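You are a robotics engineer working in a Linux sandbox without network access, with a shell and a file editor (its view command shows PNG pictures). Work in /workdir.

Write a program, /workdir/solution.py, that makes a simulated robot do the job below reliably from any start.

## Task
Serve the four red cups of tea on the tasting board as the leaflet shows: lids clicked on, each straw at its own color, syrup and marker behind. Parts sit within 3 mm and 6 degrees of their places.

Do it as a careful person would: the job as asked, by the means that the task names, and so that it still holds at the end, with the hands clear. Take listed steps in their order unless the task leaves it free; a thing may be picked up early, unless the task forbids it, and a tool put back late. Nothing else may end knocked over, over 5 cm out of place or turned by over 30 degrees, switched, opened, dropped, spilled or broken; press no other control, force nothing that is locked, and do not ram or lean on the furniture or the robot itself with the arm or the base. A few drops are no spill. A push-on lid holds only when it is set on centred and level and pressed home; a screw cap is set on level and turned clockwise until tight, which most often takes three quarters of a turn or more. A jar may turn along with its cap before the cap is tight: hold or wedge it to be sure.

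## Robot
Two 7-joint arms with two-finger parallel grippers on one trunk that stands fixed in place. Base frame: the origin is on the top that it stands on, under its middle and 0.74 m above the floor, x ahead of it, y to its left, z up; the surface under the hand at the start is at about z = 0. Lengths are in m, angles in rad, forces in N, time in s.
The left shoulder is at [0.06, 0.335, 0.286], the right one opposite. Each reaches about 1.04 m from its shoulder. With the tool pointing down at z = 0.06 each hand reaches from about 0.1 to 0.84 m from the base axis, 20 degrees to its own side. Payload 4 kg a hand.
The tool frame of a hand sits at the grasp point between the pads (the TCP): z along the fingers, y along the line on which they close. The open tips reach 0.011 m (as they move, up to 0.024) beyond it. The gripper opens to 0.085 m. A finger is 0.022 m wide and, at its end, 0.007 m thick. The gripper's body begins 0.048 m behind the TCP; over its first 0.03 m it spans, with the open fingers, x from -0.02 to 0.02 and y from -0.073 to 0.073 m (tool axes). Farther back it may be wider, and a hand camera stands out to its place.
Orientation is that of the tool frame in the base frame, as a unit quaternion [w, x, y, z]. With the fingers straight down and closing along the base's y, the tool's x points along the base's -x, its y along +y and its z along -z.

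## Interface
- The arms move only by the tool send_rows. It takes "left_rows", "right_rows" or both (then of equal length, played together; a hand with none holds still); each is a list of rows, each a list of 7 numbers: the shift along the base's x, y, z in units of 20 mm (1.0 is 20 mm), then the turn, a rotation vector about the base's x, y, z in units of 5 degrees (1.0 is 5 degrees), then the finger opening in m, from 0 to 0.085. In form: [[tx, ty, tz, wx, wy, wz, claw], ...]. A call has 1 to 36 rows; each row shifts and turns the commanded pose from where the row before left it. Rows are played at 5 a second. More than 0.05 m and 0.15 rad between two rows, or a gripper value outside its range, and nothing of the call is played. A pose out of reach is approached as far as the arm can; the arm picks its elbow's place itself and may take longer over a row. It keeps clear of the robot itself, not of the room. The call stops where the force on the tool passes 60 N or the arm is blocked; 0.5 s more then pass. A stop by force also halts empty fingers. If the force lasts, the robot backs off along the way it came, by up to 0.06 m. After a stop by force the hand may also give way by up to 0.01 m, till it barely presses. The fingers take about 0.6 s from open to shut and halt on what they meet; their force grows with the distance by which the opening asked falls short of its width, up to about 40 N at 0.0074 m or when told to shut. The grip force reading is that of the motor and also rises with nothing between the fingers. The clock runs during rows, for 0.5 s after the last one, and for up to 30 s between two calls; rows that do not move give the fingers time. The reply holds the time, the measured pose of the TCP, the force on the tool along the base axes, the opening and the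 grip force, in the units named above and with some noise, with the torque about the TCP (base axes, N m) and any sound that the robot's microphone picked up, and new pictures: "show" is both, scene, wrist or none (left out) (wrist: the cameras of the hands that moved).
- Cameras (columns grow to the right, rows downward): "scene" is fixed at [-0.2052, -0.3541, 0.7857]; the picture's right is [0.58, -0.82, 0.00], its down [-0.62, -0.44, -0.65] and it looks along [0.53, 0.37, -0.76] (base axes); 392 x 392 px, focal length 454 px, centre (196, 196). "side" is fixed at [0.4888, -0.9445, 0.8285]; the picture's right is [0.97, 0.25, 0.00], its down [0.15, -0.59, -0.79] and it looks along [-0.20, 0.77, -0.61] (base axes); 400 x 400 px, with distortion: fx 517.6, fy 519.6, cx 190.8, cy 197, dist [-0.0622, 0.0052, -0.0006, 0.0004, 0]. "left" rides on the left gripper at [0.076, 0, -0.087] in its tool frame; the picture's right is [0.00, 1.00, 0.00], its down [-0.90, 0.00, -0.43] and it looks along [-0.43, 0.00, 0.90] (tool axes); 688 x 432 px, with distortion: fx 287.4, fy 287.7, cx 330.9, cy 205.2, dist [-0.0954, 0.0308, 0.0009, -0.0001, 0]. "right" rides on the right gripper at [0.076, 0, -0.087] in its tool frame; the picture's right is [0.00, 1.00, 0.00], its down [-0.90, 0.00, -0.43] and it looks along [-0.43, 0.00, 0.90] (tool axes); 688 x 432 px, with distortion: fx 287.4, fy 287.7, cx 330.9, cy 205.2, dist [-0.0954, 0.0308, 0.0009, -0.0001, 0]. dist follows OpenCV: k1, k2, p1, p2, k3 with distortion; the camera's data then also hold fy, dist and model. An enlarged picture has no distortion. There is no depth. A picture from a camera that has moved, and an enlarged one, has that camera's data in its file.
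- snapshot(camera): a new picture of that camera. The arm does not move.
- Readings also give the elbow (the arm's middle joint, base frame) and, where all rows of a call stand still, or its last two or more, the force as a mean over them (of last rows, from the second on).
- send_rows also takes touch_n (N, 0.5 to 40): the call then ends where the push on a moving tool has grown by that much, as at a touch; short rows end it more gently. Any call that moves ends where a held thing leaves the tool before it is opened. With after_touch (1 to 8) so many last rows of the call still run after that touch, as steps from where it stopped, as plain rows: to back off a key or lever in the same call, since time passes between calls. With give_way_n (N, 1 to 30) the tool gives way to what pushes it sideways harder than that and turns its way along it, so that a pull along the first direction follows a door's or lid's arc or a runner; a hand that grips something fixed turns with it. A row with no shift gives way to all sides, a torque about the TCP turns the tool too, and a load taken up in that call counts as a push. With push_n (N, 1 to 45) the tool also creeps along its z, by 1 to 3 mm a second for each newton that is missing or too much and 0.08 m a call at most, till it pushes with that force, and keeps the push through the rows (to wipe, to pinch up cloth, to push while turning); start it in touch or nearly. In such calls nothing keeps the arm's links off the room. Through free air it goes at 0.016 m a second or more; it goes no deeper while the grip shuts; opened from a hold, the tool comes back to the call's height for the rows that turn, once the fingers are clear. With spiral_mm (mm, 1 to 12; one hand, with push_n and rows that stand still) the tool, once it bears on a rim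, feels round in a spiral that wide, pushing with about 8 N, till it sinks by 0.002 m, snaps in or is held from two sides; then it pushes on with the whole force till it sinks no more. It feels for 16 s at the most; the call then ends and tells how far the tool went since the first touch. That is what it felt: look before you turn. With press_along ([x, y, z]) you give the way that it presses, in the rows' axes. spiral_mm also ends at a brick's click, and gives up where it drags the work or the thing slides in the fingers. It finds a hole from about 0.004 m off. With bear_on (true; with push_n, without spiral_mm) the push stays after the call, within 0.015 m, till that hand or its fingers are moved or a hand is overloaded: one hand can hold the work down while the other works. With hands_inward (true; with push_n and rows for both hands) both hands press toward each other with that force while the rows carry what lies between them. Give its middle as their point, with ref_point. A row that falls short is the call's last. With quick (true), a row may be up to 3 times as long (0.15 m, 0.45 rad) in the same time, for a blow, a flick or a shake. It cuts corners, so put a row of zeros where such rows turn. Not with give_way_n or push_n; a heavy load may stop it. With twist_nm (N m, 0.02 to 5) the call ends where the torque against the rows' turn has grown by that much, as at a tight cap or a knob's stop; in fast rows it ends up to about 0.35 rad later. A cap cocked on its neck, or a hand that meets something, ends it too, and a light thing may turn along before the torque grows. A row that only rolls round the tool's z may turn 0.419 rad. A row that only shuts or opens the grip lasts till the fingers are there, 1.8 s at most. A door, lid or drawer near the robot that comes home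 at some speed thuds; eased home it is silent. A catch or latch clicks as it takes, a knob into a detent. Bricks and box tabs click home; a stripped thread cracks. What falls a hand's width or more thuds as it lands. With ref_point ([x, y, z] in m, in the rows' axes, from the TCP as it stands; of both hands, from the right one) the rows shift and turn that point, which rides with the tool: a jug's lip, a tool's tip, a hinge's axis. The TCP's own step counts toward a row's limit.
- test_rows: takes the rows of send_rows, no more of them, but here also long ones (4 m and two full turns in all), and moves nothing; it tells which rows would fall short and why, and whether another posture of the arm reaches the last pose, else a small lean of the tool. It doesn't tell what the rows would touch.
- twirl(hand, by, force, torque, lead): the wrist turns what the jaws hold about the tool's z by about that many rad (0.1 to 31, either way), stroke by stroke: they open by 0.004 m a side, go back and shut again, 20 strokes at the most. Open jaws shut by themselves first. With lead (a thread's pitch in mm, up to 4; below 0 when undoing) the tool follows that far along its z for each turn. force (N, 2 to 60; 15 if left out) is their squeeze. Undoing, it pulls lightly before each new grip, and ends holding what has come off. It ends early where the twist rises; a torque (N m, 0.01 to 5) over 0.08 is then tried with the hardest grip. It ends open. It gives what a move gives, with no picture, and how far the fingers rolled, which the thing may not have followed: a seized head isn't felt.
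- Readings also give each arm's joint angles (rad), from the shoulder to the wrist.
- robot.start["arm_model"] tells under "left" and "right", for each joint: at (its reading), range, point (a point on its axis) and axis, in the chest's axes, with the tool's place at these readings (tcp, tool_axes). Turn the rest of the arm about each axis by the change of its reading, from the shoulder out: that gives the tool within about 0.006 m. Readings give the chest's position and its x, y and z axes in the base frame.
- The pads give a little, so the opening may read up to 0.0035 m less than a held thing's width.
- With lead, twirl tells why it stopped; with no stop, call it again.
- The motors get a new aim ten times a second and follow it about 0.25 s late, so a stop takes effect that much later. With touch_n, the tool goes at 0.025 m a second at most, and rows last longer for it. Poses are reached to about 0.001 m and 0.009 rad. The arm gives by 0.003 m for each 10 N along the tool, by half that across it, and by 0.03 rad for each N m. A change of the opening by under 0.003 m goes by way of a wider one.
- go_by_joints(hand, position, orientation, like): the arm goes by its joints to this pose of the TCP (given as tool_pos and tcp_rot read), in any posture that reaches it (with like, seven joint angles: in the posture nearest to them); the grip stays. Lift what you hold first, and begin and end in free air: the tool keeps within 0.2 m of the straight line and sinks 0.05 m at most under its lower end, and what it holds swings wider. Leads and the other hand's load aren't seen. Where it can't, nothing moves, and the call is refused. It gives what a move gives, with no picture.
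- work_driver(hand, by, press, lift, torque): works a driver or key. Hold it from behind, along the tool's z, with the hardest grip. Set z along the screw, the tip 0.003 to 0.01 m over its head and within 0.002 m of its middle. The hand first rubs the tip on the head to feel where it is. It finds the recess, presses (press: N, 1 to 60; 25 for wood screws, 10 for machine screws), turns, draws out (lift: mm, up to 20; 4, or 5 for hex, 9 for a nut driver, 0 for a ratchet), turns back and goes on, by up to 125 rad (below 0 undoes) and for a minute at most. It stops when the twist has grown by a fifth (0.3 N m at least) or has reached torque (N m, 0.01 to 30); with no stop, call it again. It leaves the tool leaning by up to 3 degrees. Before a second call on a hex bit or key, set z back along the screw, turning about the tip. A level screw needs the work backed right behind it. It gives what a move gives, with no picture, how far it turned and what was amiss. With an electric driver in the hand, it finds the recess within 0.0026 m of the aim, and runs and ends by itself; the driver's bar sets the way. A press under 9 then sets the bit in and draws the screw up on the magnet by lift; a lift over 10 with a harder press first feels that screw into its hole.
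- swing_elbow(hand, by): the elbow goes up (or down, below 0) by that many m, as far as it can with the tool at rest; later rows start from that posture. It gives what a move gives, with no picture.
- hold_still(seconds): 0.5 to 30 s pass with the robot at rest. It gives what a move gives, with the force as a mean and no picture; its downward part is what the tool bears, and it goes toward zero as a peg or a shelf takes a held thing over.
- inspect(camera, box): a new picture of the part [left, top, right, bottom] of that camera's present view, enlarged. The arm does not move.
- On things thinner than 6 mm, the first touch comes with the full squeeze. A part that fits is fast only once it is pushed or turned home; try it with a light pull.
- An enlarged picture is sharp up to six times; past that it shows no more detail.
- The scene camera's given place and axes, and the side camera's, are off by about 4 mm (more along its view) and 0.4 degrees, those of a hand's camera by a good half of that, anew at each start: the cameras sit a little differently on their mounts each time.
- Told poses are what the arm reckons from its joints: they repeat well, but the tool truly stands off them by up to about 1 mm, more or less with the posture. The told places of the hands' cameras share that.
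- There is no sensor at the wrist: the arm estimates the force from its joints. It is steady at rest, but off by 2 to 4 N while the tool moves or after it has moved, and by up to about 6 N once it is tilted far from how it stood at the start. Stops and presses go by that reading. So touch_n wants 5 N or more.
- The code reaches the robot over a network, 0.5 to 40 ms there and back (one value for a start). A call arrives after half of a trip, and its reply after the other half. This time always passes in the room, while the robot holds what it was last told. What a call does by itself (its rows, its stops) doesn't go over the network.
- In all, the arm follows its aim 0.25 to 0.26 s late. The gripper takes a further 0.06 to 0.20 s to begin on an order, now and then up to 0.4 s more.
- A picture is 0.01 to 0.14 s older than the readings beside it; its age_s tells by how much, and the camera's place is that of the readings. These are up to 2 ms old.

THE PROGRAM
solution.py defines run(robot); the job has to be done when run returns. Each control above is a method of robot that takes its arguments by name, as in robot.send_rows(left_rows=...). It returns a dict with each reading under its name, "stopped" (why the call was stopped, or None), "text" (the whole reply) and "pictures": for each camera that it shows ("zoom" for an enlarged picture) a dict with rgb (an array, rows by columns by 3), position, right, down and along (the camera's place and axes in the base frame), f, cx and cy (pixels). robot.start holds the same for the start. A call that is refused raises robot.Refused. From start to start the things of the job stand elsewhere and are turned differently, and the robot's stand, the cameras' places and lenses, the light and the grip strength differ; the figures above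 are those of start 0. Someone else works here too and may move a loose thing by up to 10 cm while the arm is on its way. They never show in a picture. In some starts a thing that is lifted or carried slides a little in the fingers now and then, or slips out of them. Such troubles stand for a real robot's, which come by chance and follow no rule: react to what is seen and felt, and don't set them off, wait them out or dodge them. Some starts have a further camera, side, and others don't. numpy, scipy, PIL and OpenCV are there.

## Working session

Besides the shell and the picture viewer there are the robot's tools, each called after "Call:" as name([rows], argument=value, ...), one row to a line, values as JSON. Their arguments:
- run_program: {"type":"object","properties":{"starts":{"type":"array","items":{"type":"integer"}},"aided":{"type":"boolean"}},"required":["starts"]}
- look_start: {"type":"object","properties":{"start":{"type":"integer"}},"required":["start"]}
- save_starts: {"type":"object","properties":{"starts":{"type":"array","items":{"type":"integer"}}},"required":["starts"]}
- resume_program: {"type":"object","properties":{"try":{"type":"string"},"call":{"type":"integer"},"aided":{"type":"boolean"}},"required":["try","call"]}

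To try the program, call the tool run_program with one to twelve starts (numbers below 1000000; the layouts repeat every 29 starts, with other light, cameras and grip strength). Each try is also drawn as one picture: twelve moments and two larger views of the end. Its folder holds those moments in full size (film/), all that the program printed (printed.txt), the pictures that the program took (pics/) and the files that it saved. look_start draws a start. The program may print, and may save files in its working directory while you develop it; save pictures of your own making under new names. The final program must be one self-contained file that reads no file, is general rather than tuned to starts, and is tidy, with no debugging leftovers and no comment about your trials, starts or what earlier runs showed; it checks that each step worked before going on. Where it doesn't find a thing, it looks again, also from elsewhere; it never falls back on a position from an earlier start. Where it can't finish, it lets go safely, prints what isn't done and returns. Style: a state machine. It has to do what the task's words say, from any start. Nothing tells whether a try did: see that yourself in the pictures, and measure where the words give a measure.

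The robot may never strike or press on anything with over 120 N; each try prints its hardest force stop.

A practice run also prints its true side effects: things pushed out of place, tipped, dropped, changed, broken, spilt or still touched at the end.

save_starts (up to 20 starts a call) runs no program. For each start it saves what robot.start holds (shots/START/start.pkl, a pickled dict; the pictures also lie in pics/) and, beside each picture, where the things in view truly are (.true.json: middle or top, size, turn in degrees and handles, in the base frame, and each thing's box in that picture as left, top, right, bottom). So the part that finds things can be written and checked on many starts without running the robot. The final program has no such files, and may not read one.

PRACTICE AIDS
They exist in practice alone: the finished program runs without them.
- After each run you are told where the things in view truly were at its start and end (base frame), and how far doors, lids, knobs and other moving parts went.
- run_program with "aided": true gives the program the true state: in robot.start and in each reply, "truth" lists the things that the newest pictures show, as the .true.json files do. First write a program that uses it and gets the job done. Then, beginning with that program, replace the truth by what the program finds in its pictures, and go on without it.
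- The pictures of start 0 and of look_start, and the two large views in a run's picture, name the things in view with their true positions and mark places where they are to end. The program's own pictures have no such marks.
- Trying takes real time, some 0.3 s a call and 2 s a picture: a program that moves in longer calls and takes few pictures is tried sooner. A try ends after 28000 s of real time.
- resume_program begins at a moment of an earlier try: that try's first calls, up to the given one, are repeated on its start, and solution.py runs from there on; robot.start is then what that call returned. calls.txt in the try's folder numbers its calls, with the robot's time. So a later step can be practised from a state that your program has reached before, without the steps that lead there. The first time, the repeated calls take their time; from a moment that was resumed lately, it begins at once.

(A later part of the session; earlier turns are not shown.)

Call:
run_program(starts=[58,59,60,61,62,63,64,65,66,67,68,69])

```text
start 58: the program ran to its end; ended at 595 s after 412 calls; force stops 0; side effects: none; picture: runs/037_start58/film.png
truly, at the start (base frame, m): tasting board middle [0.223, 0.005, 0.016], turned -89.0 degrees; sample cup middle [0.385, 0.218, 0.049], turned -90.0 degrees; reusable straw middle [0.395, -0.18, 0.055], turned -90.0 degrees; sample cup middle [0.385, 0.143, 0.049], turned -90.0 degrees; reusable straw middle [0.395, -0.108, 0.055], turned -90.0 degrees; sample cup middle [0.385, 0.068, 0.049], turned -90.0 degrees; reusable straw middle [0.395, -0.216, 0.055], turned -90.0 degrees; sample cup middle [0.385, -0.007, 0.049], turned -90.0 degrees; reusable straw middle [0.395, -0.144, 0.055], turned -90.0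 degrees; syrup bottle middle [0.239, -0.292, 0.038], turned -80.0 degrees; order marker middle [0.395, -0.252, 0.057], turned -90.0 degrees; cup lid middle [0.138, -0.202, 0.007], turned -91.0 degrees; cup lid middle [0.057, 0.195, 0.007], turned -95.0 degrees; cup lid middle [0.336, -0.244, 0.007], turned -79.0 degrees; cup lid middle [0.217, 0.244, 0.007], turned -62.0 degrees; leaflet middle [0.558, 0.052, 0.133], turned -95.0 degrees
truly, at the end (base frame, m): tasting board middle [0.223, 0.005, 0.016], turned -89.0 degrees; sample cup middle [0.197, 0.117, 0.043], turned 150.0 degrees; reusable straw middle [0.197, 0.117, 0.071], turned 166.0 degrees; sample cup middle [0.197, 0.043, 0.043], turned -90.0 degrees; reusable straw middle [0.197, 0.043, 0.071], turned -90.0 degrees; sample cup middle [0.198, -0.032, 0.043], turned -90.0 degrees; reusable straw middle [0.198, -0.032, 0.071], turned 0.0 degrees; sample cup middle [0.2, -0.108, 0.043], turned -153.0 degrees; reusable straw middle [0.2, -0.108, 0.071], turned 180.0 degrees; syrup bottle middle [0.265, 0.08, 0.052], turned -125.0 degrees; order marker middle [0.267, -0.069, 0.06], turned 90.0 degrees; cup lid middle [0.198, -0.032, 0.068], turned -151.0 degrees; cup lid middle [0.197, 0.043, 0.068], turned -140.0 degrees; cup lid middle [0.2, -0.108, 0.068], turned 161.0 degrees; cup lid middle [0.197, 0.117, 0.068], turned 133.0 degrees; thumb knob middle [0.235, 0.581, 0.123], turned -90.0 degrees
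searches 0
calls 412 views 83 clock 595.3 cpu 43 setbacks 0

start 59: the program ran to its end; ended at 589 s after 419 calls; force stops 0; side effects: none; picture: runs/037_start59/film.png
truly, at the start (base frame, m): tasting board middle [0.193, -0.001, 0.016], turned -83.0 degrees; sample cup middle [0.385, 0.218, 0.049], turned -90.0 degrees; reusable straw middle [0.395, -0.18, 0.055], turned -90.0 degrees; sample cup middle [0.385, 0.143, 0.049], turned -90.0 degrees; reusable straw middle [0.395, -0.108, 0.055], turned -90.0 degrees; sample cup middle [0.385, 0.068, 0.049], turned -90.0 degrees; reusable straw middle [0.395, -0.216, 0.055], turned -90.0 degrees; sample cup middle [0.385, -0.007, 0.049], turned -89.0 degrees; reusable straw middle [0.395, -0.144, 0.055], turned -90.0 degrees; syrup bottle middle [0.194, -0.302, 0.038], turned -90.0 degrees; order marker middle [0.395, -0.252, 0.057], turned -90.0 degrees; cup lid middle [0.185, -0.214, 0.007], turned -99.0 degrees; cup lid middle [0.117, 0.232, 0.007], turned -122.0 degrees; cup lid middle [0.267, -0.245, 0.007], turned 102.0 degrees; cup lid middle [0.261, 0.225, 0.007], turned -73.0 degrees; leaflet middle [0.55, 0.036, 0.133], turned -97.0 degrees
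truly, at the end (base frame, m): tasting board middle [0.193, -0.001, 0.016], turned -83.0 degrees; sample cup middle [0.155, 0.108, 0.043], turned 150.0 degrees; reusable straw middle [0.154, 0.108, 0.071], turned 15.0 degrees; sample cup middle [0.164, 0.034, 0.043], turned -90.0 degrees; reusable straw middle [0.164, 0.034, 0.071], turned 0.0 degrees; sample cup middle [0.17, -0.04, 0.043], turned -30.0 degrees; reusable straw middle [0.17, -0.04, 0.071], turned 0.0 degrees; sample cup middle [0.182, -0.116, 0.043], turned -149.0 degrees; reusable straw middle [0.181, -0.116, 0.071], turned 15.0 degrees; syrup bottle middle [0.226, 0.078, 0.052], turned -135.0 degrees; order marker middle [0.244, -0.07, 0.06], turned 90.0 degrees; cup lid middle [0.182, -0.116, 0.068], turned -144.0 degrees; cup lid middle [0.155, 0.108, 0.068], turned -122.0 degrees; cup lid middle [0.17, -0.04, 0.068], turned -153.0 degrees; cup lid middle [0.164, 0.034, 0.068], turned -58.0 degrees; thumb knob middle [0.235, 0.581, 0.123], turned -90.0 degrees
searches 0
calls 419 views 83 clock 588.9 cpu 42 setbacks 0

start 60: the program ran to its end; ended at 582 s after 393 calls; force stops 0; side effects: none; picture: runs/037_start60/film.png
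truly, at the start (base frame, m): tasting board middle [0.29, -0.049, 0.016], turned -93.0 degrees; sample cup middle [0.435, 0.168, 0.049], turned -90.0 degrees; reusable straw middle [0.445, -0.23, 0.055], turned -90.0 degrees; sample cup middle [0.435, 0.093, 0.049], turned -90.0 degrees; reusable straw middle [0.445, -0.158, 0.055], turned -90.0 degrees; sample cup middle [0.435, 0.018, 0.049], turned -90.0 degrees; reusable straw middle [0.445, -0.266, 0.055], turned -90.0 degrees; sample cup middle [0.435, -0.057, 0.049], turned -90.0 degrees; reusable straw middle [0.445, -0.194, 0.055], turned -90.0 degrees; syrup bottle middle [0.203, -0.334, 0.038], turned -135.0 degrees; order marker middle [0.445, -0.302, 0.057], turned -90.0 degrees; cup lid middle [0.245, -0.264, 0.007], turned -94.0 degrees; cup lid middle [0.102, 0.076, 0.007], turned 121.0 degrees; cup lid middle [0.346, -0.306, 0.007], turned -94.0 degrees; cup lid middle [0.274, 0.197, 0.007], turned -126.0 degrees; leaflet middle [0.618, -0.017, 0.133], turned -89.0 degrees
truly, at the end (base frame, m): tasting board middle [0.29, -0.049, 0.016], turned -93.0 degrees; sample cup middle [0.27, 0.066, 0.043], turned -14.0 degrees; reusable straw middle [0.27, 0.066, 0.071], turned 0.0 degrees; sample cup middle [0.267, -0.01, 0.043], turned -152.0 degrees; reusable straw middle [0.266, -0.01, 0.071], turned 0.0 degrees; sample cup middle [0.263, -0.086, 0.043], turned -91.0 degrees; reusable straw middle [0.264, -0.086, 0.071], turned 0.0 degrees; sample cup middle [0.258, -0.162, 0.043], turned -45.0 degrees; reusable straw middle [0.258, -0.162, 0.071], turned 0.0 degrees; syrup bottle middle [0.335, 0.023, 0.052], turned -179.0 degrees; order marker middle [0.328, -0.126, 0.06], turned 105.0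 degrees; cup lid middle [0.258, -0.162, 0.068], turned -109.0 degrees; cup lid middle [0.267, -0.01, 0.068], turned 16.0 degrees; cup lid middle [0.263, -0.086, 0.068], turned -154.0 degrees; cup lid middle [0.27, 0.066, 0.068], turned -140.0 degrees; bearing bridge middle [0.285, 0.475, 0.112], turned -90.0 degrees
searches 0
calls 393 views 83 clock 581.9 cpu 43 setbacks 0

start 61: the program ran to its end; ended at 570 s after 411 calls; force stops 0; side effects: none; picture: runs/037_start61/film.png
truly, at the start (base frame, m): tasting board middle [0.302, -0.027, 0.016], turned -88.0 degrees; sample cup middle [0.435, 0.168, 0.049], turned -90.0 degrees; reusable straw middle [0.445, -0.23, 0.055], turned -90.0 degrees; sample cup middle [0.435, 0.093, 0.049], turned -90.0 degrees; reusable straw middle [0.445, -0.158, 0.055], turned -90.0 degrees; sample cup middle [0.435, 0.018, 0.049], turned -90.0 degrees; reusable straw middle [0.445, -0.266, 0.055], turned -90.0 degrees; sample cup middle [0.435, -0.057, 0.049], turned -90.0 degrees; reusable straw middle [0.445, -0.194, 0.055], turned -90.0 degrees; syrup bottle middle [0.308, -0.354, 0.038], turned -84.0 degrees; order marker middle [0.445, -0.302, 0.057], turned -90.0 degrees; cup lid middle [0.159, -0.177, 0.007], turned -108.0 degrees; cup lid middle [0.177, 0.09, 0.007], turned -111.0 degrees; cup lid middle [0.317, -0.283, 0.007], turned -124.0 degrees; cup lid middle [0.321, 0.196, 0.007], turned -94.0 degrees; leaflet middle [0.615, -0.006, 0.133], turned -92.0 degrees
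truly, at the end (base frame, m): tasting board middle [0.302, -0.028, 0.016], turned -88.0 degrees; sample cup middle [0.274, 0.084, 0.043], turned -43.0 degrees; sample cup middle [0.275, 0.01, 0.043], turned -93.0 degrees; sample cup middle [0.278, -0.066, 0.043], turned -92.0 degrees; reusable straw middle [0.277, -0.066, 0.071], turned 0.0 degrees; sample cup middle [0.28, -0.14, 0.043], turned -151.0 degrees; reusable straw middle [0.28, -0.14, 0.071], turned -1.0 degrees; syrup bottle middle [0.341, 0.049, 0.052], turned -39.0 degrees; order marker middle [0.345, -0.101, 0.06], turned 105.0 degrees; cup lid middle [0.278, -0.066, 0.068], turned -47.0 degrees; cup lid middle [0.275, 0.01, 0.068], turned 130.0 degrees; cup lid middle [0.28, -0.14, 0.068], turned -123.0 degrees; cup lid middle [0.274, 0.084, 0.068], turned -169.0 degrees; thumb knob middle [0.285, 0.531, 0.123], turned -90.0 degrees; bearing bridge middle [0.285, 0.475, 0.112], turned -90.0 degrees; rotor disc middle [0.285, 0.475, 0.093], turned -90.0 degrees
searches 0
calls 411 views 83 clock 570.2 cpu 44 setbacks 0

start 62: the program ran to its end; ended at 988 s after 611 calls; force stops 0; side effects: none; picture: runs/037_start62/film.png
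truly, at the start (base frame, m): tasting board middle [0.237, 0.003, 0.016], turned -92.0 degrees; sample cup middle [0.385, 0.217, 0.049], turned -90.0 degrees; reusable straw middle [0.395, -0.18, 0.055], turned -90.0 degrees; sample cup middle [0.385, 0.142, 0.049], turned -90.0 degrees; reusable straw middle [0.395, -0.108, 0.055], turned -90.0 degrees; sample cup middle [0.385, 0.067, 0.049], turned -90.0 degrees; reusable straw middle [0.395, -0.216, 0.055], turned -90.0 degrees; sample cup middle [0.385, -0.008, 0.049], turned -90.0 degrees; reusable straw middle [0.395, -0.144, 0.055], turned -90.0 degrees; syrup bottle middle [0.358, -0.186, 0.038], turned -104.0 degrees; order marker middle [0.395, -0.252, 0.057], turned -90.0 degrees; cup lid middle [0.143, -0.236, 0.007], turned -122.0 degrees; cup lid middle [0.108, 0.096, 0.007], turned -60.0 degrees; cup lid middle [0.281, -0.248, 0.007], turned -77.0 degrees; cup lid middle [0.183, 0.248, 0.007], turned -101.0 degrees; leaflet middle [0.551, 0.09, 0.133], turned -97.0 degrees
truly, at the end (base frame, m): tasting board middle [0.237, 0.003, 0.016], turned -92.0 degrees; sample cup middle [0.214, 0.118, 0.043], turned 150.0 degrees; reusable straw middle [0.214, 0.119, 0.071], turned 165.0 degrees; sample cup middle [0.213, 0.042, 0.043], turned -94.0 degrees; reusable straw middle [0.395, -0.108, 0.055], turned -90.0 degrees; sample cup middle [0.211, -0.034, 0.043], turned -153.0 degrees; reusable straw middle [0.21, -0.033, 0.071], turned 0.0 degrees; sample cup middle [0.208, -0.107, 0.043], turned -30.0 degrees; reusable straw middle [0.207, -0.107, 0.071], turned -180.0 degrees; syrup bottle middle [0.281, 0.077, 0.052], turned 0.0 degrees; order marker middle [0.276, -0.073, 0.06], turned 90.0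 degrees; cup lid middle [0.208, -0.107, 0.068], turned -107.0 degrees; cup lid middle [0.108, 0.096, 0.007], turned -60.0 degrees; cup lid middle [0.211, -0.034, 0.068], turned -17.0 degrees; cup lid middle [0.214, 0.118, 0.068], turned 93.0 degrees; thumb knob middle [0.235, 0.581, 0.123], turned -90.0 degrees
a lid is nowhere to be seen
insert: the marker stopped 0.0208 m short
aim: the marker can't be made out in the fingers
insert: the marker stopped 0.0203 m short
not done: the lid at yellow
not done: the yellow straw
searches 2
calls 611 views 150 clock 988.2 cpu 159 setbacks 3

start 63: the program ran to its end; ended at 880 s after 580 calls; force stops 0; side effects: none; picture: runs/037_start63/film.png
truly, at the start (base frame, m): tasting board middle [0.251, -0.293, 0.016], turned -85.0 degrees; sample cup middle [0.385, -0.082, 0.049], turned -90.0 degrees; reusable straw middle [0.395, -0.48, 0.055], turned -90.0 degrees; sample cup middle [0.385, -0.157, 0.049], turned -90.0 degrees; reusable straw middle [0.395, -0.408, 0.055], turned -90.0 degrees; sample cup middle [0.384, -0.231, 0.049], turned -94.0 degrees; reusable straw middle [0.395, -0.516, 0.055], turned -90.0 degrees; sample cup middle [0.385, -0.307, 0.049], turned -90.0 degrees; reusable straw middle [0.395, -0.444, 0.055], turned -90.0 degrees; syrup bottle middle [0.082, -0.625, 0.038], turned 169.0 degrees; order marker middle [0.395, -0.552, 0.057], turned -90.0 degrees; cup lid middle [0.068, -0.467, 0.007], turned -104.0 degrees; cup lid middle [0.067, -0.09, 0.007], turned -63.0 degrees; cup lid middle [0.213, -0.519, 0.007], turned -69.0 degrees; cup lid middle [0.254, -0.051, 0.007], turned -81.0 degrees; leaflet middle [0.542, -0.305, 0.133], turned -90.0 degrees
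truly, at the end (base frame, m): tasting board middle [0.251, -0.293, 0.016], turned -85.0 degrees; sample cup middle [0.218, -0.183, 0.043], turned -30.0 degrees; reusable straw middle [0.218, -0.183, 0.071], turned 0.0 degrees; sample cup middle [0.224, -0.258, 0.043], turned -152.0 degrees; reusable straw middle [0.224, -0.258, 0.071], turned 0.0 degrees; sample cup middle [0.228, -0.331, 0.043], turned -50.0 degrees; reusable straw middle [0.227, -0.331, 0.071], turned -31.0 degrees; sample cup middle [0.235, -0.408, 0.043], turned -90.0 degrees; reusable straw middle [0.235, -0.408, 0.071], turned -75.0 degrees; syrup bottle middle [0.287, -0.215, 0.052], turned -56.0 degrees; order marker middle [0.298, -0.364, 0.06], turned 30.0 degrees; cup lid middle [0.228, -0.331, 0.068], turned -59.0 degrees; cup lid middle [0.224, -0.258, 0.068], turned -136.0 degrees; cup lid middle [0.235, -0.408, 0.068], turned -39.0 degrees; cup lid middle [0.218, -0.183, 0.068], turned -95.0 degrees; dropper bottle middle [0.26, -0.765, 0.038], turned -90.0 degrees
carry: the left arm stopped: stopped in row 11 (left hand): the held thing left the tool; the commanded pose is now the measured one
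carry: the right arm stopped: stopped in row 27 (right hand): the held thing left the tool; the commanded pose is now the measured one
searches 4
calls 580 views 128 clock 880.5 cpu 89 setbacks 2

start 64: the program ran to its end; ended at 660 s after 441 calls; force stops 0; side effects: none; picture: runs/037_start64/film.png
truly, at the start (base frame, m): tasting board middle [0.201, -0.1, 0.016], turned -90.0 degrees; sample cup middle [0.335, 0.118, 0.049], turned -90.0 degrees; reusable straw middle [0.345, -0.28, 0.055], turned -90.0 degrees; sample cup middle [0.335, 0.043, 0.049], turned -90.0 degrees; reusable straw middle [0.345, -0.208, 0.055], turned -90.0 degrees; sample cup middle [0.335, -0.032, 0.049], turned -90.0 degrees; reusable straw middle [0.345, -0.316, 0.055], turned -90.0 degrees; sample cup middle [0.335, -0.107, 0.049], turned -90.0 degrees; reusable straw middle [0.345, -0.244, 0.055], turned -90.0 degrees; syrup bottle middle [0.482, -0.41, 0.038], turned -90.0 degrees; order marker middle [0.345, -0.352, 0.057], turned -90.0 degrees; cup lid middle [-0.004, -0.214, 0.007], turned -118.0 degrees; cup lid middle [0.122, 0.139, 0.007], turned -83.0 degrees; cup lid middle [0.269, -0.331, 0.007], turned -101.0 degrees; cup lid middle [0.2, 0.115, 0.007], turned -85.0 degrees; leaflet middle [0.512, -0.078, 0.133], turned -88.0 degrees
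truly, at the end (base frame, m): tasting board middle [0.201, -0.1, 0.016], turned -90.0 degrees; sample cup middle [0.176, 0.014, 0.043], turned 45.0 degrees; reusable straw middle [0.176, 0.015, 0.071], turned 0.0 degrees; sample cup middle [0.177, -0.061, 0.043], turned -152.0 degrees; reusable straw middle [0.176, -0.061, 0.071], turned 180.0 degrees; sample cup middle [0.177, -0.137, 0.043], turned -92.0 degrees; reusable straw middle [0.176, -0.137, 0.071], turned 16.0 degrees; sample cup middle [0.176, -0.213, 0.043], turned 15.0 degrees; reusable straw middle [0.176, -0.213, 0.071], turned -75.0 degrees; syrup bottle middle [0.244, -0.024, 0.052], turned 61.0 degrees; order marker middle [0.243, -0.174, 0.06], turned -45.0 degrees; cup lid middle [0.177, -0.137, 0.068], turned 1.0 degrees; cup lid middle [0.177, -0.061, 0.068], turned -158.0 degrees; cup lid middle [0.176, -0.213, 0.068], turned 169.0 degrees; cup lid middle [0.176, 0.014, 0.068], turned -145.0 degrees; muddler middle [0.21, -0.623, 0.053], turned -90.0 degrees
searches 1
calls 441 views 92 clock 660.2 cpu 55 setbacks 0

start 65: the program ran to its end; ended at 556 s after 414 calls; force stops 0; side effects: none; picture: runs/037_start65/film.png
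truly, at the start (base frame, m): tasting board middle [0.261, -0.008, 0.016], turned -88.0 degrees; sample cup middle [0.385, 0.218, 0.049], turned -90.0 degrees; reusable straw middle [0.395, -0.18, 0.055], turned -90.0 degrees; sample cup middle [0.385, 0.143, 0.049], turned -90.0 degrees; reusable straw middle [0.395, -0.108, 0.055], turned -90.0 degrees; sample cup middle [0.385, 0.068, 0.049], turned -90.0 degrees; reusable straw middle [0.395, -0.216, 0.055], turned -90.0 degrees; sample cup middle [0.385, -0.007, 0.049], turned -90.0 degrees; reusable straw middle [0.395, -0.144, 0.055], turned -90.0 degrees; syrup bottle middle [0.32, -0.341, 0.038], turned 113.0 degrees; order marker middle [0.395, -0.252, 0.057], turned -90.0 degrees; cup lid middle [0.17, -0.23, 0.007], turned -102.0 degrees; cup lid middle [0.181, 0.226, 0.007], turned -100.0 degrees; cup lid middle [0.293, -0.225, 0.007], turned -18.0 degrees; cup lid middle [0.259, 0.209, 0.007], turned -94.0 degrees; leaflet middle [0.553, 0.087, 0.133], turned -85.0 degrees
truly, at the end (base frame, m): tasting board middle [0.261, -0.008, 0.016], turned -88.0 degrees; sample cup middle [0.231, 0.104, 0.043], turned 150.0 degrees; reusable straw middle [0.231, 0.105, 0.071], turned -180.0 degrees; sample cup middle [0.235, 0.03, 0.043], turned -94.0 degrees; reusable straw middle [0.235, 0.03, 0.071], turned -90.0 degrees; sample cup middle [0.238, -0.046, 0.043], turned -92.0 degrees; reusable straw middle [0.239, -0.046, 0.071], turned -180.0 degrees; sample cup middle [0.241, -0.122, 0.043], turned -151.0 degrees; reusable straw middle [0.242, -0.122, 0.071], turned -180.0 degrees; syrup bottle middle [0.301, 0.068, 0.052], turned 23.0 degrees; order marker middle [0.306, -0.081, 0.06], turned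 90.0 degrees; cup lid middle [0.238, -0.046, 0.068], turned -172.0 degrees; cup lid middle [0.235, 0.03, 0.068], turned 110.0 degrees; cup lid middle [0.241, -0.122, 0.068], turned -33.0 degrees; cup lid middle [0.231, 0.104, 0.068], turned -79.0 degrees; muddler middle [0.26, -0.523, 0.053], turned -90.0 degrees
searches 0
calls 414 views 83 clock 556.1 cpu 45 setbacks 0

start 66: the program ran to its end; ended at 573 s after 422 calls; force stops 0; side effects: none; picture: runs/037_start66/film.png
truly, at the start (base frame, m): tasting board middle [0.229, 0.01, 0.016], turned -86.0 degrees; sample cup middle [0.385, 0.218, 0.049], turned -90.0 degrees; reusable straw middle [0.395, -0.18, 0.055], turned -90.0 degrees; sample cup middle [0.385, 0.143, 0.049], turned -90.0 degrees; reusable straw middle [0.395, -0.108, 0.055], turned -90.0 degrees; sample cup middle [0.385, 0.068, 0.049], turned -90.0 degrees; reusable straw middle [0.395, -0.216, 0.055], turned -90.0 degrees; sample cup middle [0.385, -0.009, 0.049], turned -91.0 degrees; reusable straw middle [0.395, -0.144, 0.055], turned -90.0 degrees; syrup bottle middle [0.44, -0.134, 0.038], turned -32.0 degrees; order marker middle [0.395, -0.252, 0.057], turned -90.0 degrees; cup lid middle [0.082, -0.122, 0.007], turned 27.0 degrees; cup lid middle [0.066, 0.127, 0.007], turned -103.0 degrees; cup lid middle [0.287, -0.224, 0.007], turned -92.0 degrees; cup lid middle [0.249, 0.251, 0.007], turned -19.0 degrees; leaflet middle [0.579, 0.005, 0.133], turned -90.0 degrees
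truly, at the end (base frame, m): tasting board middle [0.229, 0.01, 0.016], turned -86.0 degrees; sample cup middle [0.195, 0.119, 0.043], turned 149.0 degrees; reusable straw middle [0.194, 0.119, 0.071], turned 0.0 degrees; sample cup middle [0.202, 0.047, 0.043], turned -91.0 degrees; reusable straw middle [0.201, 0.047, 0.071], turned -90.0 degrees; sample cup middle [0.207, -0.029, 0.043], turned -91.0 degrees; reusable straw middle [0.206, -0.029, 0.071], turned -13.0 degrees; sample cup middle [0.213, -0.105, 0.043], turned -154.0 degrees; reusable straw middle [0.214, -0.105, 0.071], turned 15.0 degrees; syrup bottle middle [0.265, 0.088, 0.052], turned -32.0 degrees; order marker middle [0.277, -0.061, 0.06], turned 90.0 degrees; cup lid middle [0.207, -0.029, 0.068], turned 11.0 degrees; cup lid middle [0.202, 0.047, 0.068], turned -13.0 degrees; cup lid middle [0.213, -0.105, 0.068], turned -32.0 degrees; cup lid middle [0.195, 0.119, 0.068], turned -34.0 degrees; thumb knob middle [0.235, 0.581, 0.123], turned -90.0 degrees
insert: the marker stopped 0.0211 m short
searches 0
calls 422 views 85 clock 573.2 cpu 44 setbacks 1

start 67: the program ran to its end; ended at 560 s after 410 calls; force stops 0; side effects: none; picture: runs/037_start67/film.png
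truly, at the start (base frame, m): tasting board middle [0.29, 0.008, 0.016], turned -93.0 degrees; sample cup middle [0.435, 0.218, 0.049], turned -90.0 degrees; reusable straw middle [0.445, -0.18, 0.055], turned -90.0 degrees; sample cup middle [0.435, 0.143, 0.049], turned -90.0 degrees; reusable straw middle [0.445, -0.108, 0.055], turned -90.0 degrees; sample cup middle [0.433, 0.068, 0.049], turned -86.0 degrees; reusable straw middle [0.445, -0.216, 0.055], turned -90.0 degrees; sample cup middle [0.435, -0.007, 0.049], turned -90.0 degrees; reusable straw middle [0.445, -0.144, 0.055], turned -90.0 degrees; syrup bottle middle [0.073, -0.139, 0.038], turned -47.0 degrees; order marker middle [0.445, -0.252, 0.057], turned -90.0 degrees; cup lid middle [0.14, 0.13, 0.007], turned -117.0 degrees; cup lid middle [0.375, -0.219, 0.007], turned -117.0 degrees; cup lid middle [0.206, 0.258, 0.007], turned -62.0 degrees; leaflet middle [0.582, -0.026, 0.133], turned -88.0 degrees; thumb knob middle [0.285, 0.469, 0.123], turned -90.0 degrees
truly, at the end (base frame, m): tasting board middle [0.29, 0.008, 0.016], turned -93.0 degrees; sample cup middle [0.27, 0.124, 0.043], turned -60.0 degrees; reusable straw middle [0.27, 0.124, 0.071], turned -180.0 degrees; sample cup middle [0.267, 0.047, 0.043], turned -153.0 degrees; reusable straw middle [0.267, 0.048, 0.071], turned -90.0 degrees; sample cup middle [0.263, -0.027, 0.043], turned -101.0 degrees; reusable straw middle [0.263, -0.027, 0.071], turned 165.0 degrees; sample cup middle [0.259, -0.103, 0.043], turned -45.0 degrees; reusable straw middle [0.259, -0.103, 0.071], turned -180.0 degrees; syrup bottle middle [0.336, 0.08, 0.052], turned -47.0 degrees; order marker middle [0.328, -0.068, 0.06], turned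 90.0 degrees; cup lid middle [0.259, -0.103, 0.068], turned 8.0 degrees; cup lid middle [0.267, 0.047, 0.068], turned 108.0 degrees; cup lid middle [0.263, -0.027, 0.068], turned 109.0 degrees; cup lid middle [0.27, 0.124, 0.068], turned 131.0 degrees; thumb knob middle [0.285, 0.581, 0.123], turned -90.0 degrees
searches 0
calls 410 views 83 clock 560.2 cpu 44 setbacks 0

start 68: the program ran to its end; ended at 565 s after 419 calls; force stops 0; side effects: none; picture: runs/037_start68/film.png
truly, at the start (base frame, m): tasting board middle [0.22, -0.058, 0.016], turned -88.0 degrees; sample cup middle [0.385, 0.167, 0.049], turned -96.0 degrees; reusable straw middle [0.395, -0.23, 0.055], turned -90.0 degrees; sample cup middle [0.385, 0.092, 0.049], turned -90.0 degrees; reusable straw middle [0.395, -0.158, 0.055], turned -90.0 degrees; sample cup middle [0.385, 0.017, 0.049], turned -90.0 degrees; reusable straw middle [0.395, -0.266, 0.055], turned -90.0 degrees; sample cup middle [0.385, -0.058, 0.049], turned -90.0 degrees; reusable straw middle [0.395, -0.194, 0.055], turned -90.0 degrees; syrup bottle middle [0.337, -0.141, 0.038], turned -101.0 degrees; order marker middle [0.395, -0.302, 0.057], turned -90.0 degrees; cup lid middle [0.188, -0.266, 0.007], turned -70.0 degrees; cup lid middle [0.183, 0.191, 0.007], turned -57.0 degrees; cup lid middle [0.277, -0.299, 0.007], turned -120.0 degrees; cup lid middle [0.268, 0.166, 0.007], turned 6.0 degrees; leaflet middle [0.558, -0.057, 0.133], turned -92.0 degrees
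truly, at the end (base frame, m): tasting board middle [0.22, -0.058, 0.016], turned -88.0 degrees; sample cup middle [0.191, 0.054, 0.043], turned -40.0 degrees; reusable straw middle [0.19, 0.055, 0.071], turned -180.0 degrees; sample cup middle [0.195, -0.021, 0.043], turned -94.0 degrees; reusable straw middle [0.195, -0.021, 0.071], turned -180.0 degrees; sample cup middle [0.196, -0.097, 0.043], turned -94.0 degrees; reusable straw middle [0.196, -0.097, 0.071], turned 30.0 degrees; sample cup middle [0.198, -0.173, 0.043], turned -153.0 degrees; reusable straw middle [0.198, -0.172, 0.071], turned -165.0 degrees; syrup bottle middle [0.259, 0.018, 0.052], turned -101.0 degrees; order marker middle [0.264, -0.131, 0.06], turned 102.0 degrees; cup lid middle [0.198, -0.173, 0.068], turned -130.0 degrees; cup lid middle [0.191, 0.054, 0.068], turned 167.0 degrees; cup lid middle [0.196, -0.097, 0.068], turned -120.0 degrees; cup lid middle [0.195, -0.021, 0.068], turned -9.0 degrees; muddler middle [0.26, -0.573, 0.053], turned -90.0 degrees
searches 0
calls 419 views 83 clock 564.7 cpu 43 setbacks 0

start 69: the program ran to its end; ended at 686 s after 464 calls; force stops 0; side effects: none; picture: runs/037_start69/film.png
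truly, at the start (base frame, m): tasting board middle [0.241, -0.082, 0.016], turned -93.0 degrees; sample cup middle [0.434, 0.119, 0.049], turned -88.0 degrees; reusable straw middle [0.445, -0.28, 0.055], turned -90.0 degrees; sample cup middle [0.435, 0.043, 0.049], turned -90.0 degrees; reusable straw middle [0.445, -0.208, 0.055], turned -90.0 degrees; sample cup middle [0.435, -0.032, 0.049], turned -90.0 degrees; reusable straw middle [0.445, -0.316, 0.055], turned -90.0 degrees; sample cup middle [0.435, -0.107, 0.049], turned -90.0 degrees; reusable straw middle [0.445, -0.244, 0.055], turned -90.0 degrees; syrup bottle middle [0.378, -0.385, 0.038], turned -128.0 degrees; order marker middle [0.445, -0.352, 0.057], turned -90.0 degrees; cup lid middle [0.186, -0.329, 0.007], turned -91.0 degrees; cup lid middle [0.096, 0.11, 0.007], turned -7.0 degrees; cup lid middle [0.271, -0.33, 0.007], turned -75.0 degrees; cup lid middle [0.246, 0.163, 0.007], turned -54.0 degrees; leaflet middle [0.593, -0.134, 0.133], turned -90.0 degrees
truly, at the end (base frame, m): tasting board middle [0.241, -0.082, 0.016], turned -93.0 degrees; sample cup middle [0.22, 0.033, 0.043], turned -29.0 degrees; reusable straw middle [0.219, 0.034, 0.071], turned -80.0 degrees; sample cup middle [0.219, -0.042, 0.043], turned -150.0 degrees; reusable straw middle [0.219, -0.042, 0.071], turned -179.0 degrees; sample cup middle [0.215, -0.118, 0.043], turned -105.0 degrees; reusable straw middle [0.214, -0.118, 0.071], turned 15.0 degrees; sample cup middle [0.211, -0.193, 0.043], turned -44.0 degrees; reusable straw middle [0.211, -0.193, 0.071], turned 30.0 degrees; syrup bottle middle [0.286, -0.009, 0.052], turned 66.0 degrees; order marker middle [0.28, -0.158, 0.06], turned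 102.0 degrees; cup lid middle [0.211, -0.193, 0.068], turned -61.0 degrees; cup lid middle [0.219, -0.042, 0.068], turned 98.0 degrees; cup lid middle [0.215, -0.118, 0.068], turned -150.0 degrees; cup lid middle [0.22, 0.033, 0.068], turned -85.0 degrees; thumb knob middle [0.285, 0.481, 0.123], turned -90.0 degrees
carry: the right arm stopped: stopped in row 16 (right hand): the held thing left the tool; the commanded pose is now the measured one
searches 1
calls 464 views 95 clock 686.2 cpu 53 setbacks 1
```

```bash
cd /workdir && ls && wc -l src/*.py && ls runs | tail -30
```

```text
a.png
b.png
base.py
build.sh
cases.py
dv.py
e1.py
e2.py
ed.py
exp1.py
exp2.py
exp3.py
exp4.py
exp5.py
fin.py
fixl.npy
lay.py
lg.sh
log.txt
m1.py
m2.py
mock.out
mock.py
off.py
pics
pk.py
rl.sh
runs
scn.py
sheet.py
shots
shp.py
sm.sh
sol.py
solution.py
src
src_021
src_028
start0
t1.py
t10.py
t11.py
t12.py
t13.py
t14.py
t15.pkl
t15.py
t16.py
t17.py
t18.py
t19.pkl
t19.py
t19_old.pkl
t2.py
t20.py
t21.py
t22.py
t3.py
t4.py
t5.py
t6.py
t7.py
t8.py
t9.py
vis0.py
   199 src/a_geometry.py
   145 src/b_pictures.py
   250 src/c_outlines.py
    36 src/d_kinds.py
   244 src/e_search.py
   239 src/f_arm.py
   410 src/g_scene.py
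   283 src/h_planner.py
   469 src/k_job.py
    24 src/v_offer.py
     7 src/w_boss.py
     8 src/w_lids.py
    10 src/w_look.py
     2 src/w_sticks.py
     7 src/w_straws.py
    33 src/x_gather.py
    24 src/y_drop.py
    26 src/y_stat.py
   104 src/z_debug.py
  2520 total
029_start56
029_start57
030_start0
031_start0
032_start1
032_start2
032_start3
033_start6
033_start7
033_start8
033_start9
034_start10
034_start11
034_start6
035_start1
035_start23
035_start28
036_start2
037_start58
037_start59
037_start60
037_start61
037_start62
037_start63
037_start64
037_start65
037_start66
037_start67
037_start68
037_start69
```

```bash
cd /workdir && cat sm.sh rl.sh lg.sh build.sh ed.py; cat fin.py; cat dv.py
```

```text
#!/bin/bash
# sm.sh RUN : the recovery story of a run
grep -E "NOPLAN|DRAG|DROP|SET_DOWN|sight|OFFER|TAKE|NUDGE|!!|REFUSED|Traceback|Error|APPROACH.*lean (0\.[1-9]|[1-9])|leant|limit" runs/$1/log.txt | grep -v "not done\|sight 0.2\|held thing left" | tr -d ',' | sed -E 's/  */ /g; s/; the commanded pose.*//; s/stopped in row [0-9]+ \([a-z]+ hand\)://' | cut -c1-${2:-150}
#!/bin/bash
# rl.sh RUN from to : part of a run's log
sed -n "${2:-1},${3:-80}p" /workdir/runs/$1/log.txt | tr -d ',' | sed 's/  */ /g; s/the force on the tool changed by as much as was asked/TOUCH/' | cut -c1-${4:-200}
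#!/bin/bash
# lg.sh RUN pattern before after [max] [width]
grep -n -m${5:-1} -B${3:-5} -A${4:-5} -E "$2" /workdir/runs/$1/log.txt | tr -d ',' | sed -E 's/  */ /g; s/ el [0-9.]+ (\[[^]]*\])?//; s/stopped in row ([0-9]+) \([a-z]+ hand\):/row\1/; s/; the commanded pose.*//; s/\{.touch_n.: 6\}/T/' | cut -c1-${6:-170}
#!/bin/bash
# build.sh [extra pieces...] : joins the source pieces into solution.py
cd /workdir; cat src/[a-k]_*.py "$@" > solution.py; cat src/[a-k]_*.py > sol.py
def sub(path, old, new):
    path='/workdir/src/'+path
    s=open(path).read(); assert s.count(old)==1, (path, old[:70], s.count(old)); open(path,'w').write(s.replace(old,new))
def between(path, a, b, new):
    path='/workdir/src/'+path
    s=open(path).read(); assert s.count(a)==1, (path,a,s.count(a)); i=s.index(a); j=s.index(b,i+len(a)) if b else len(s)
    open(path,'w').write(s[:i]+new+s[j:])
# fin.py RUN... : the review pictures of runs, cropped round the board
from off import *
import sys
ims=[];names=[]
for run in sys.argv[1:]:
    D=Dump(run); ns=[i for i,v in enumerate(D.d['views']) if v['state']=='review'][-4:]
    seats=[f for f in D.fits if f[0]=='review']
    if not seats: print(run,'no review'); continue
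    pts=np.array([f[3]+(0,0,z) for f in seats for z in (0.0,0.08)])
    best=None
    for n in ns[::-1]:
        v=D.view(n); p=v.lens.project(pts); sh=v.shows(pts).mean()
        sc=sh+0.0005*np.ptp(p,axis=0).max()+0.3*np.hypot(*(v.lens.origin-pts.mean(0))[:2])
        if best is None or sc>best[0]: best=(sc,v,p)
    _,v,p=best; c=(p.min(0)+p.max(0))/2; s=int(np.ptp(p,axis=0).max()*1.25)+30
    im=cv2.getRectSubPix(v.rgb.astype(np.uint8),(s,s),(float(c[0]),float(c[1])))
    ims.append(cv2.resize(im,(400,400),interpolation=cv2.INTER_CUBIC)); names.append(run)
sheet(ims,'a.png',4,1.0,names)
# dv.py RUN cols scale view[:fitindex]... : pictures of a run with the fitted outlines
from off import *
import sys
D=Dump(sys.argv[1]); ims=[]
for a in sys.argv[4:]:
    n,*k=a.split(':'); v=D.view(int(n)); b=D.bodies(int(n))
    ims.append(draw(v,[] if k==['x'] else [b[int(k[0])]] if k else b[-1:],mask=False))
sheet(ims,'a.png',int(sys.argv[2]),float(sys.argv[3]),sys.argv[4:])
```

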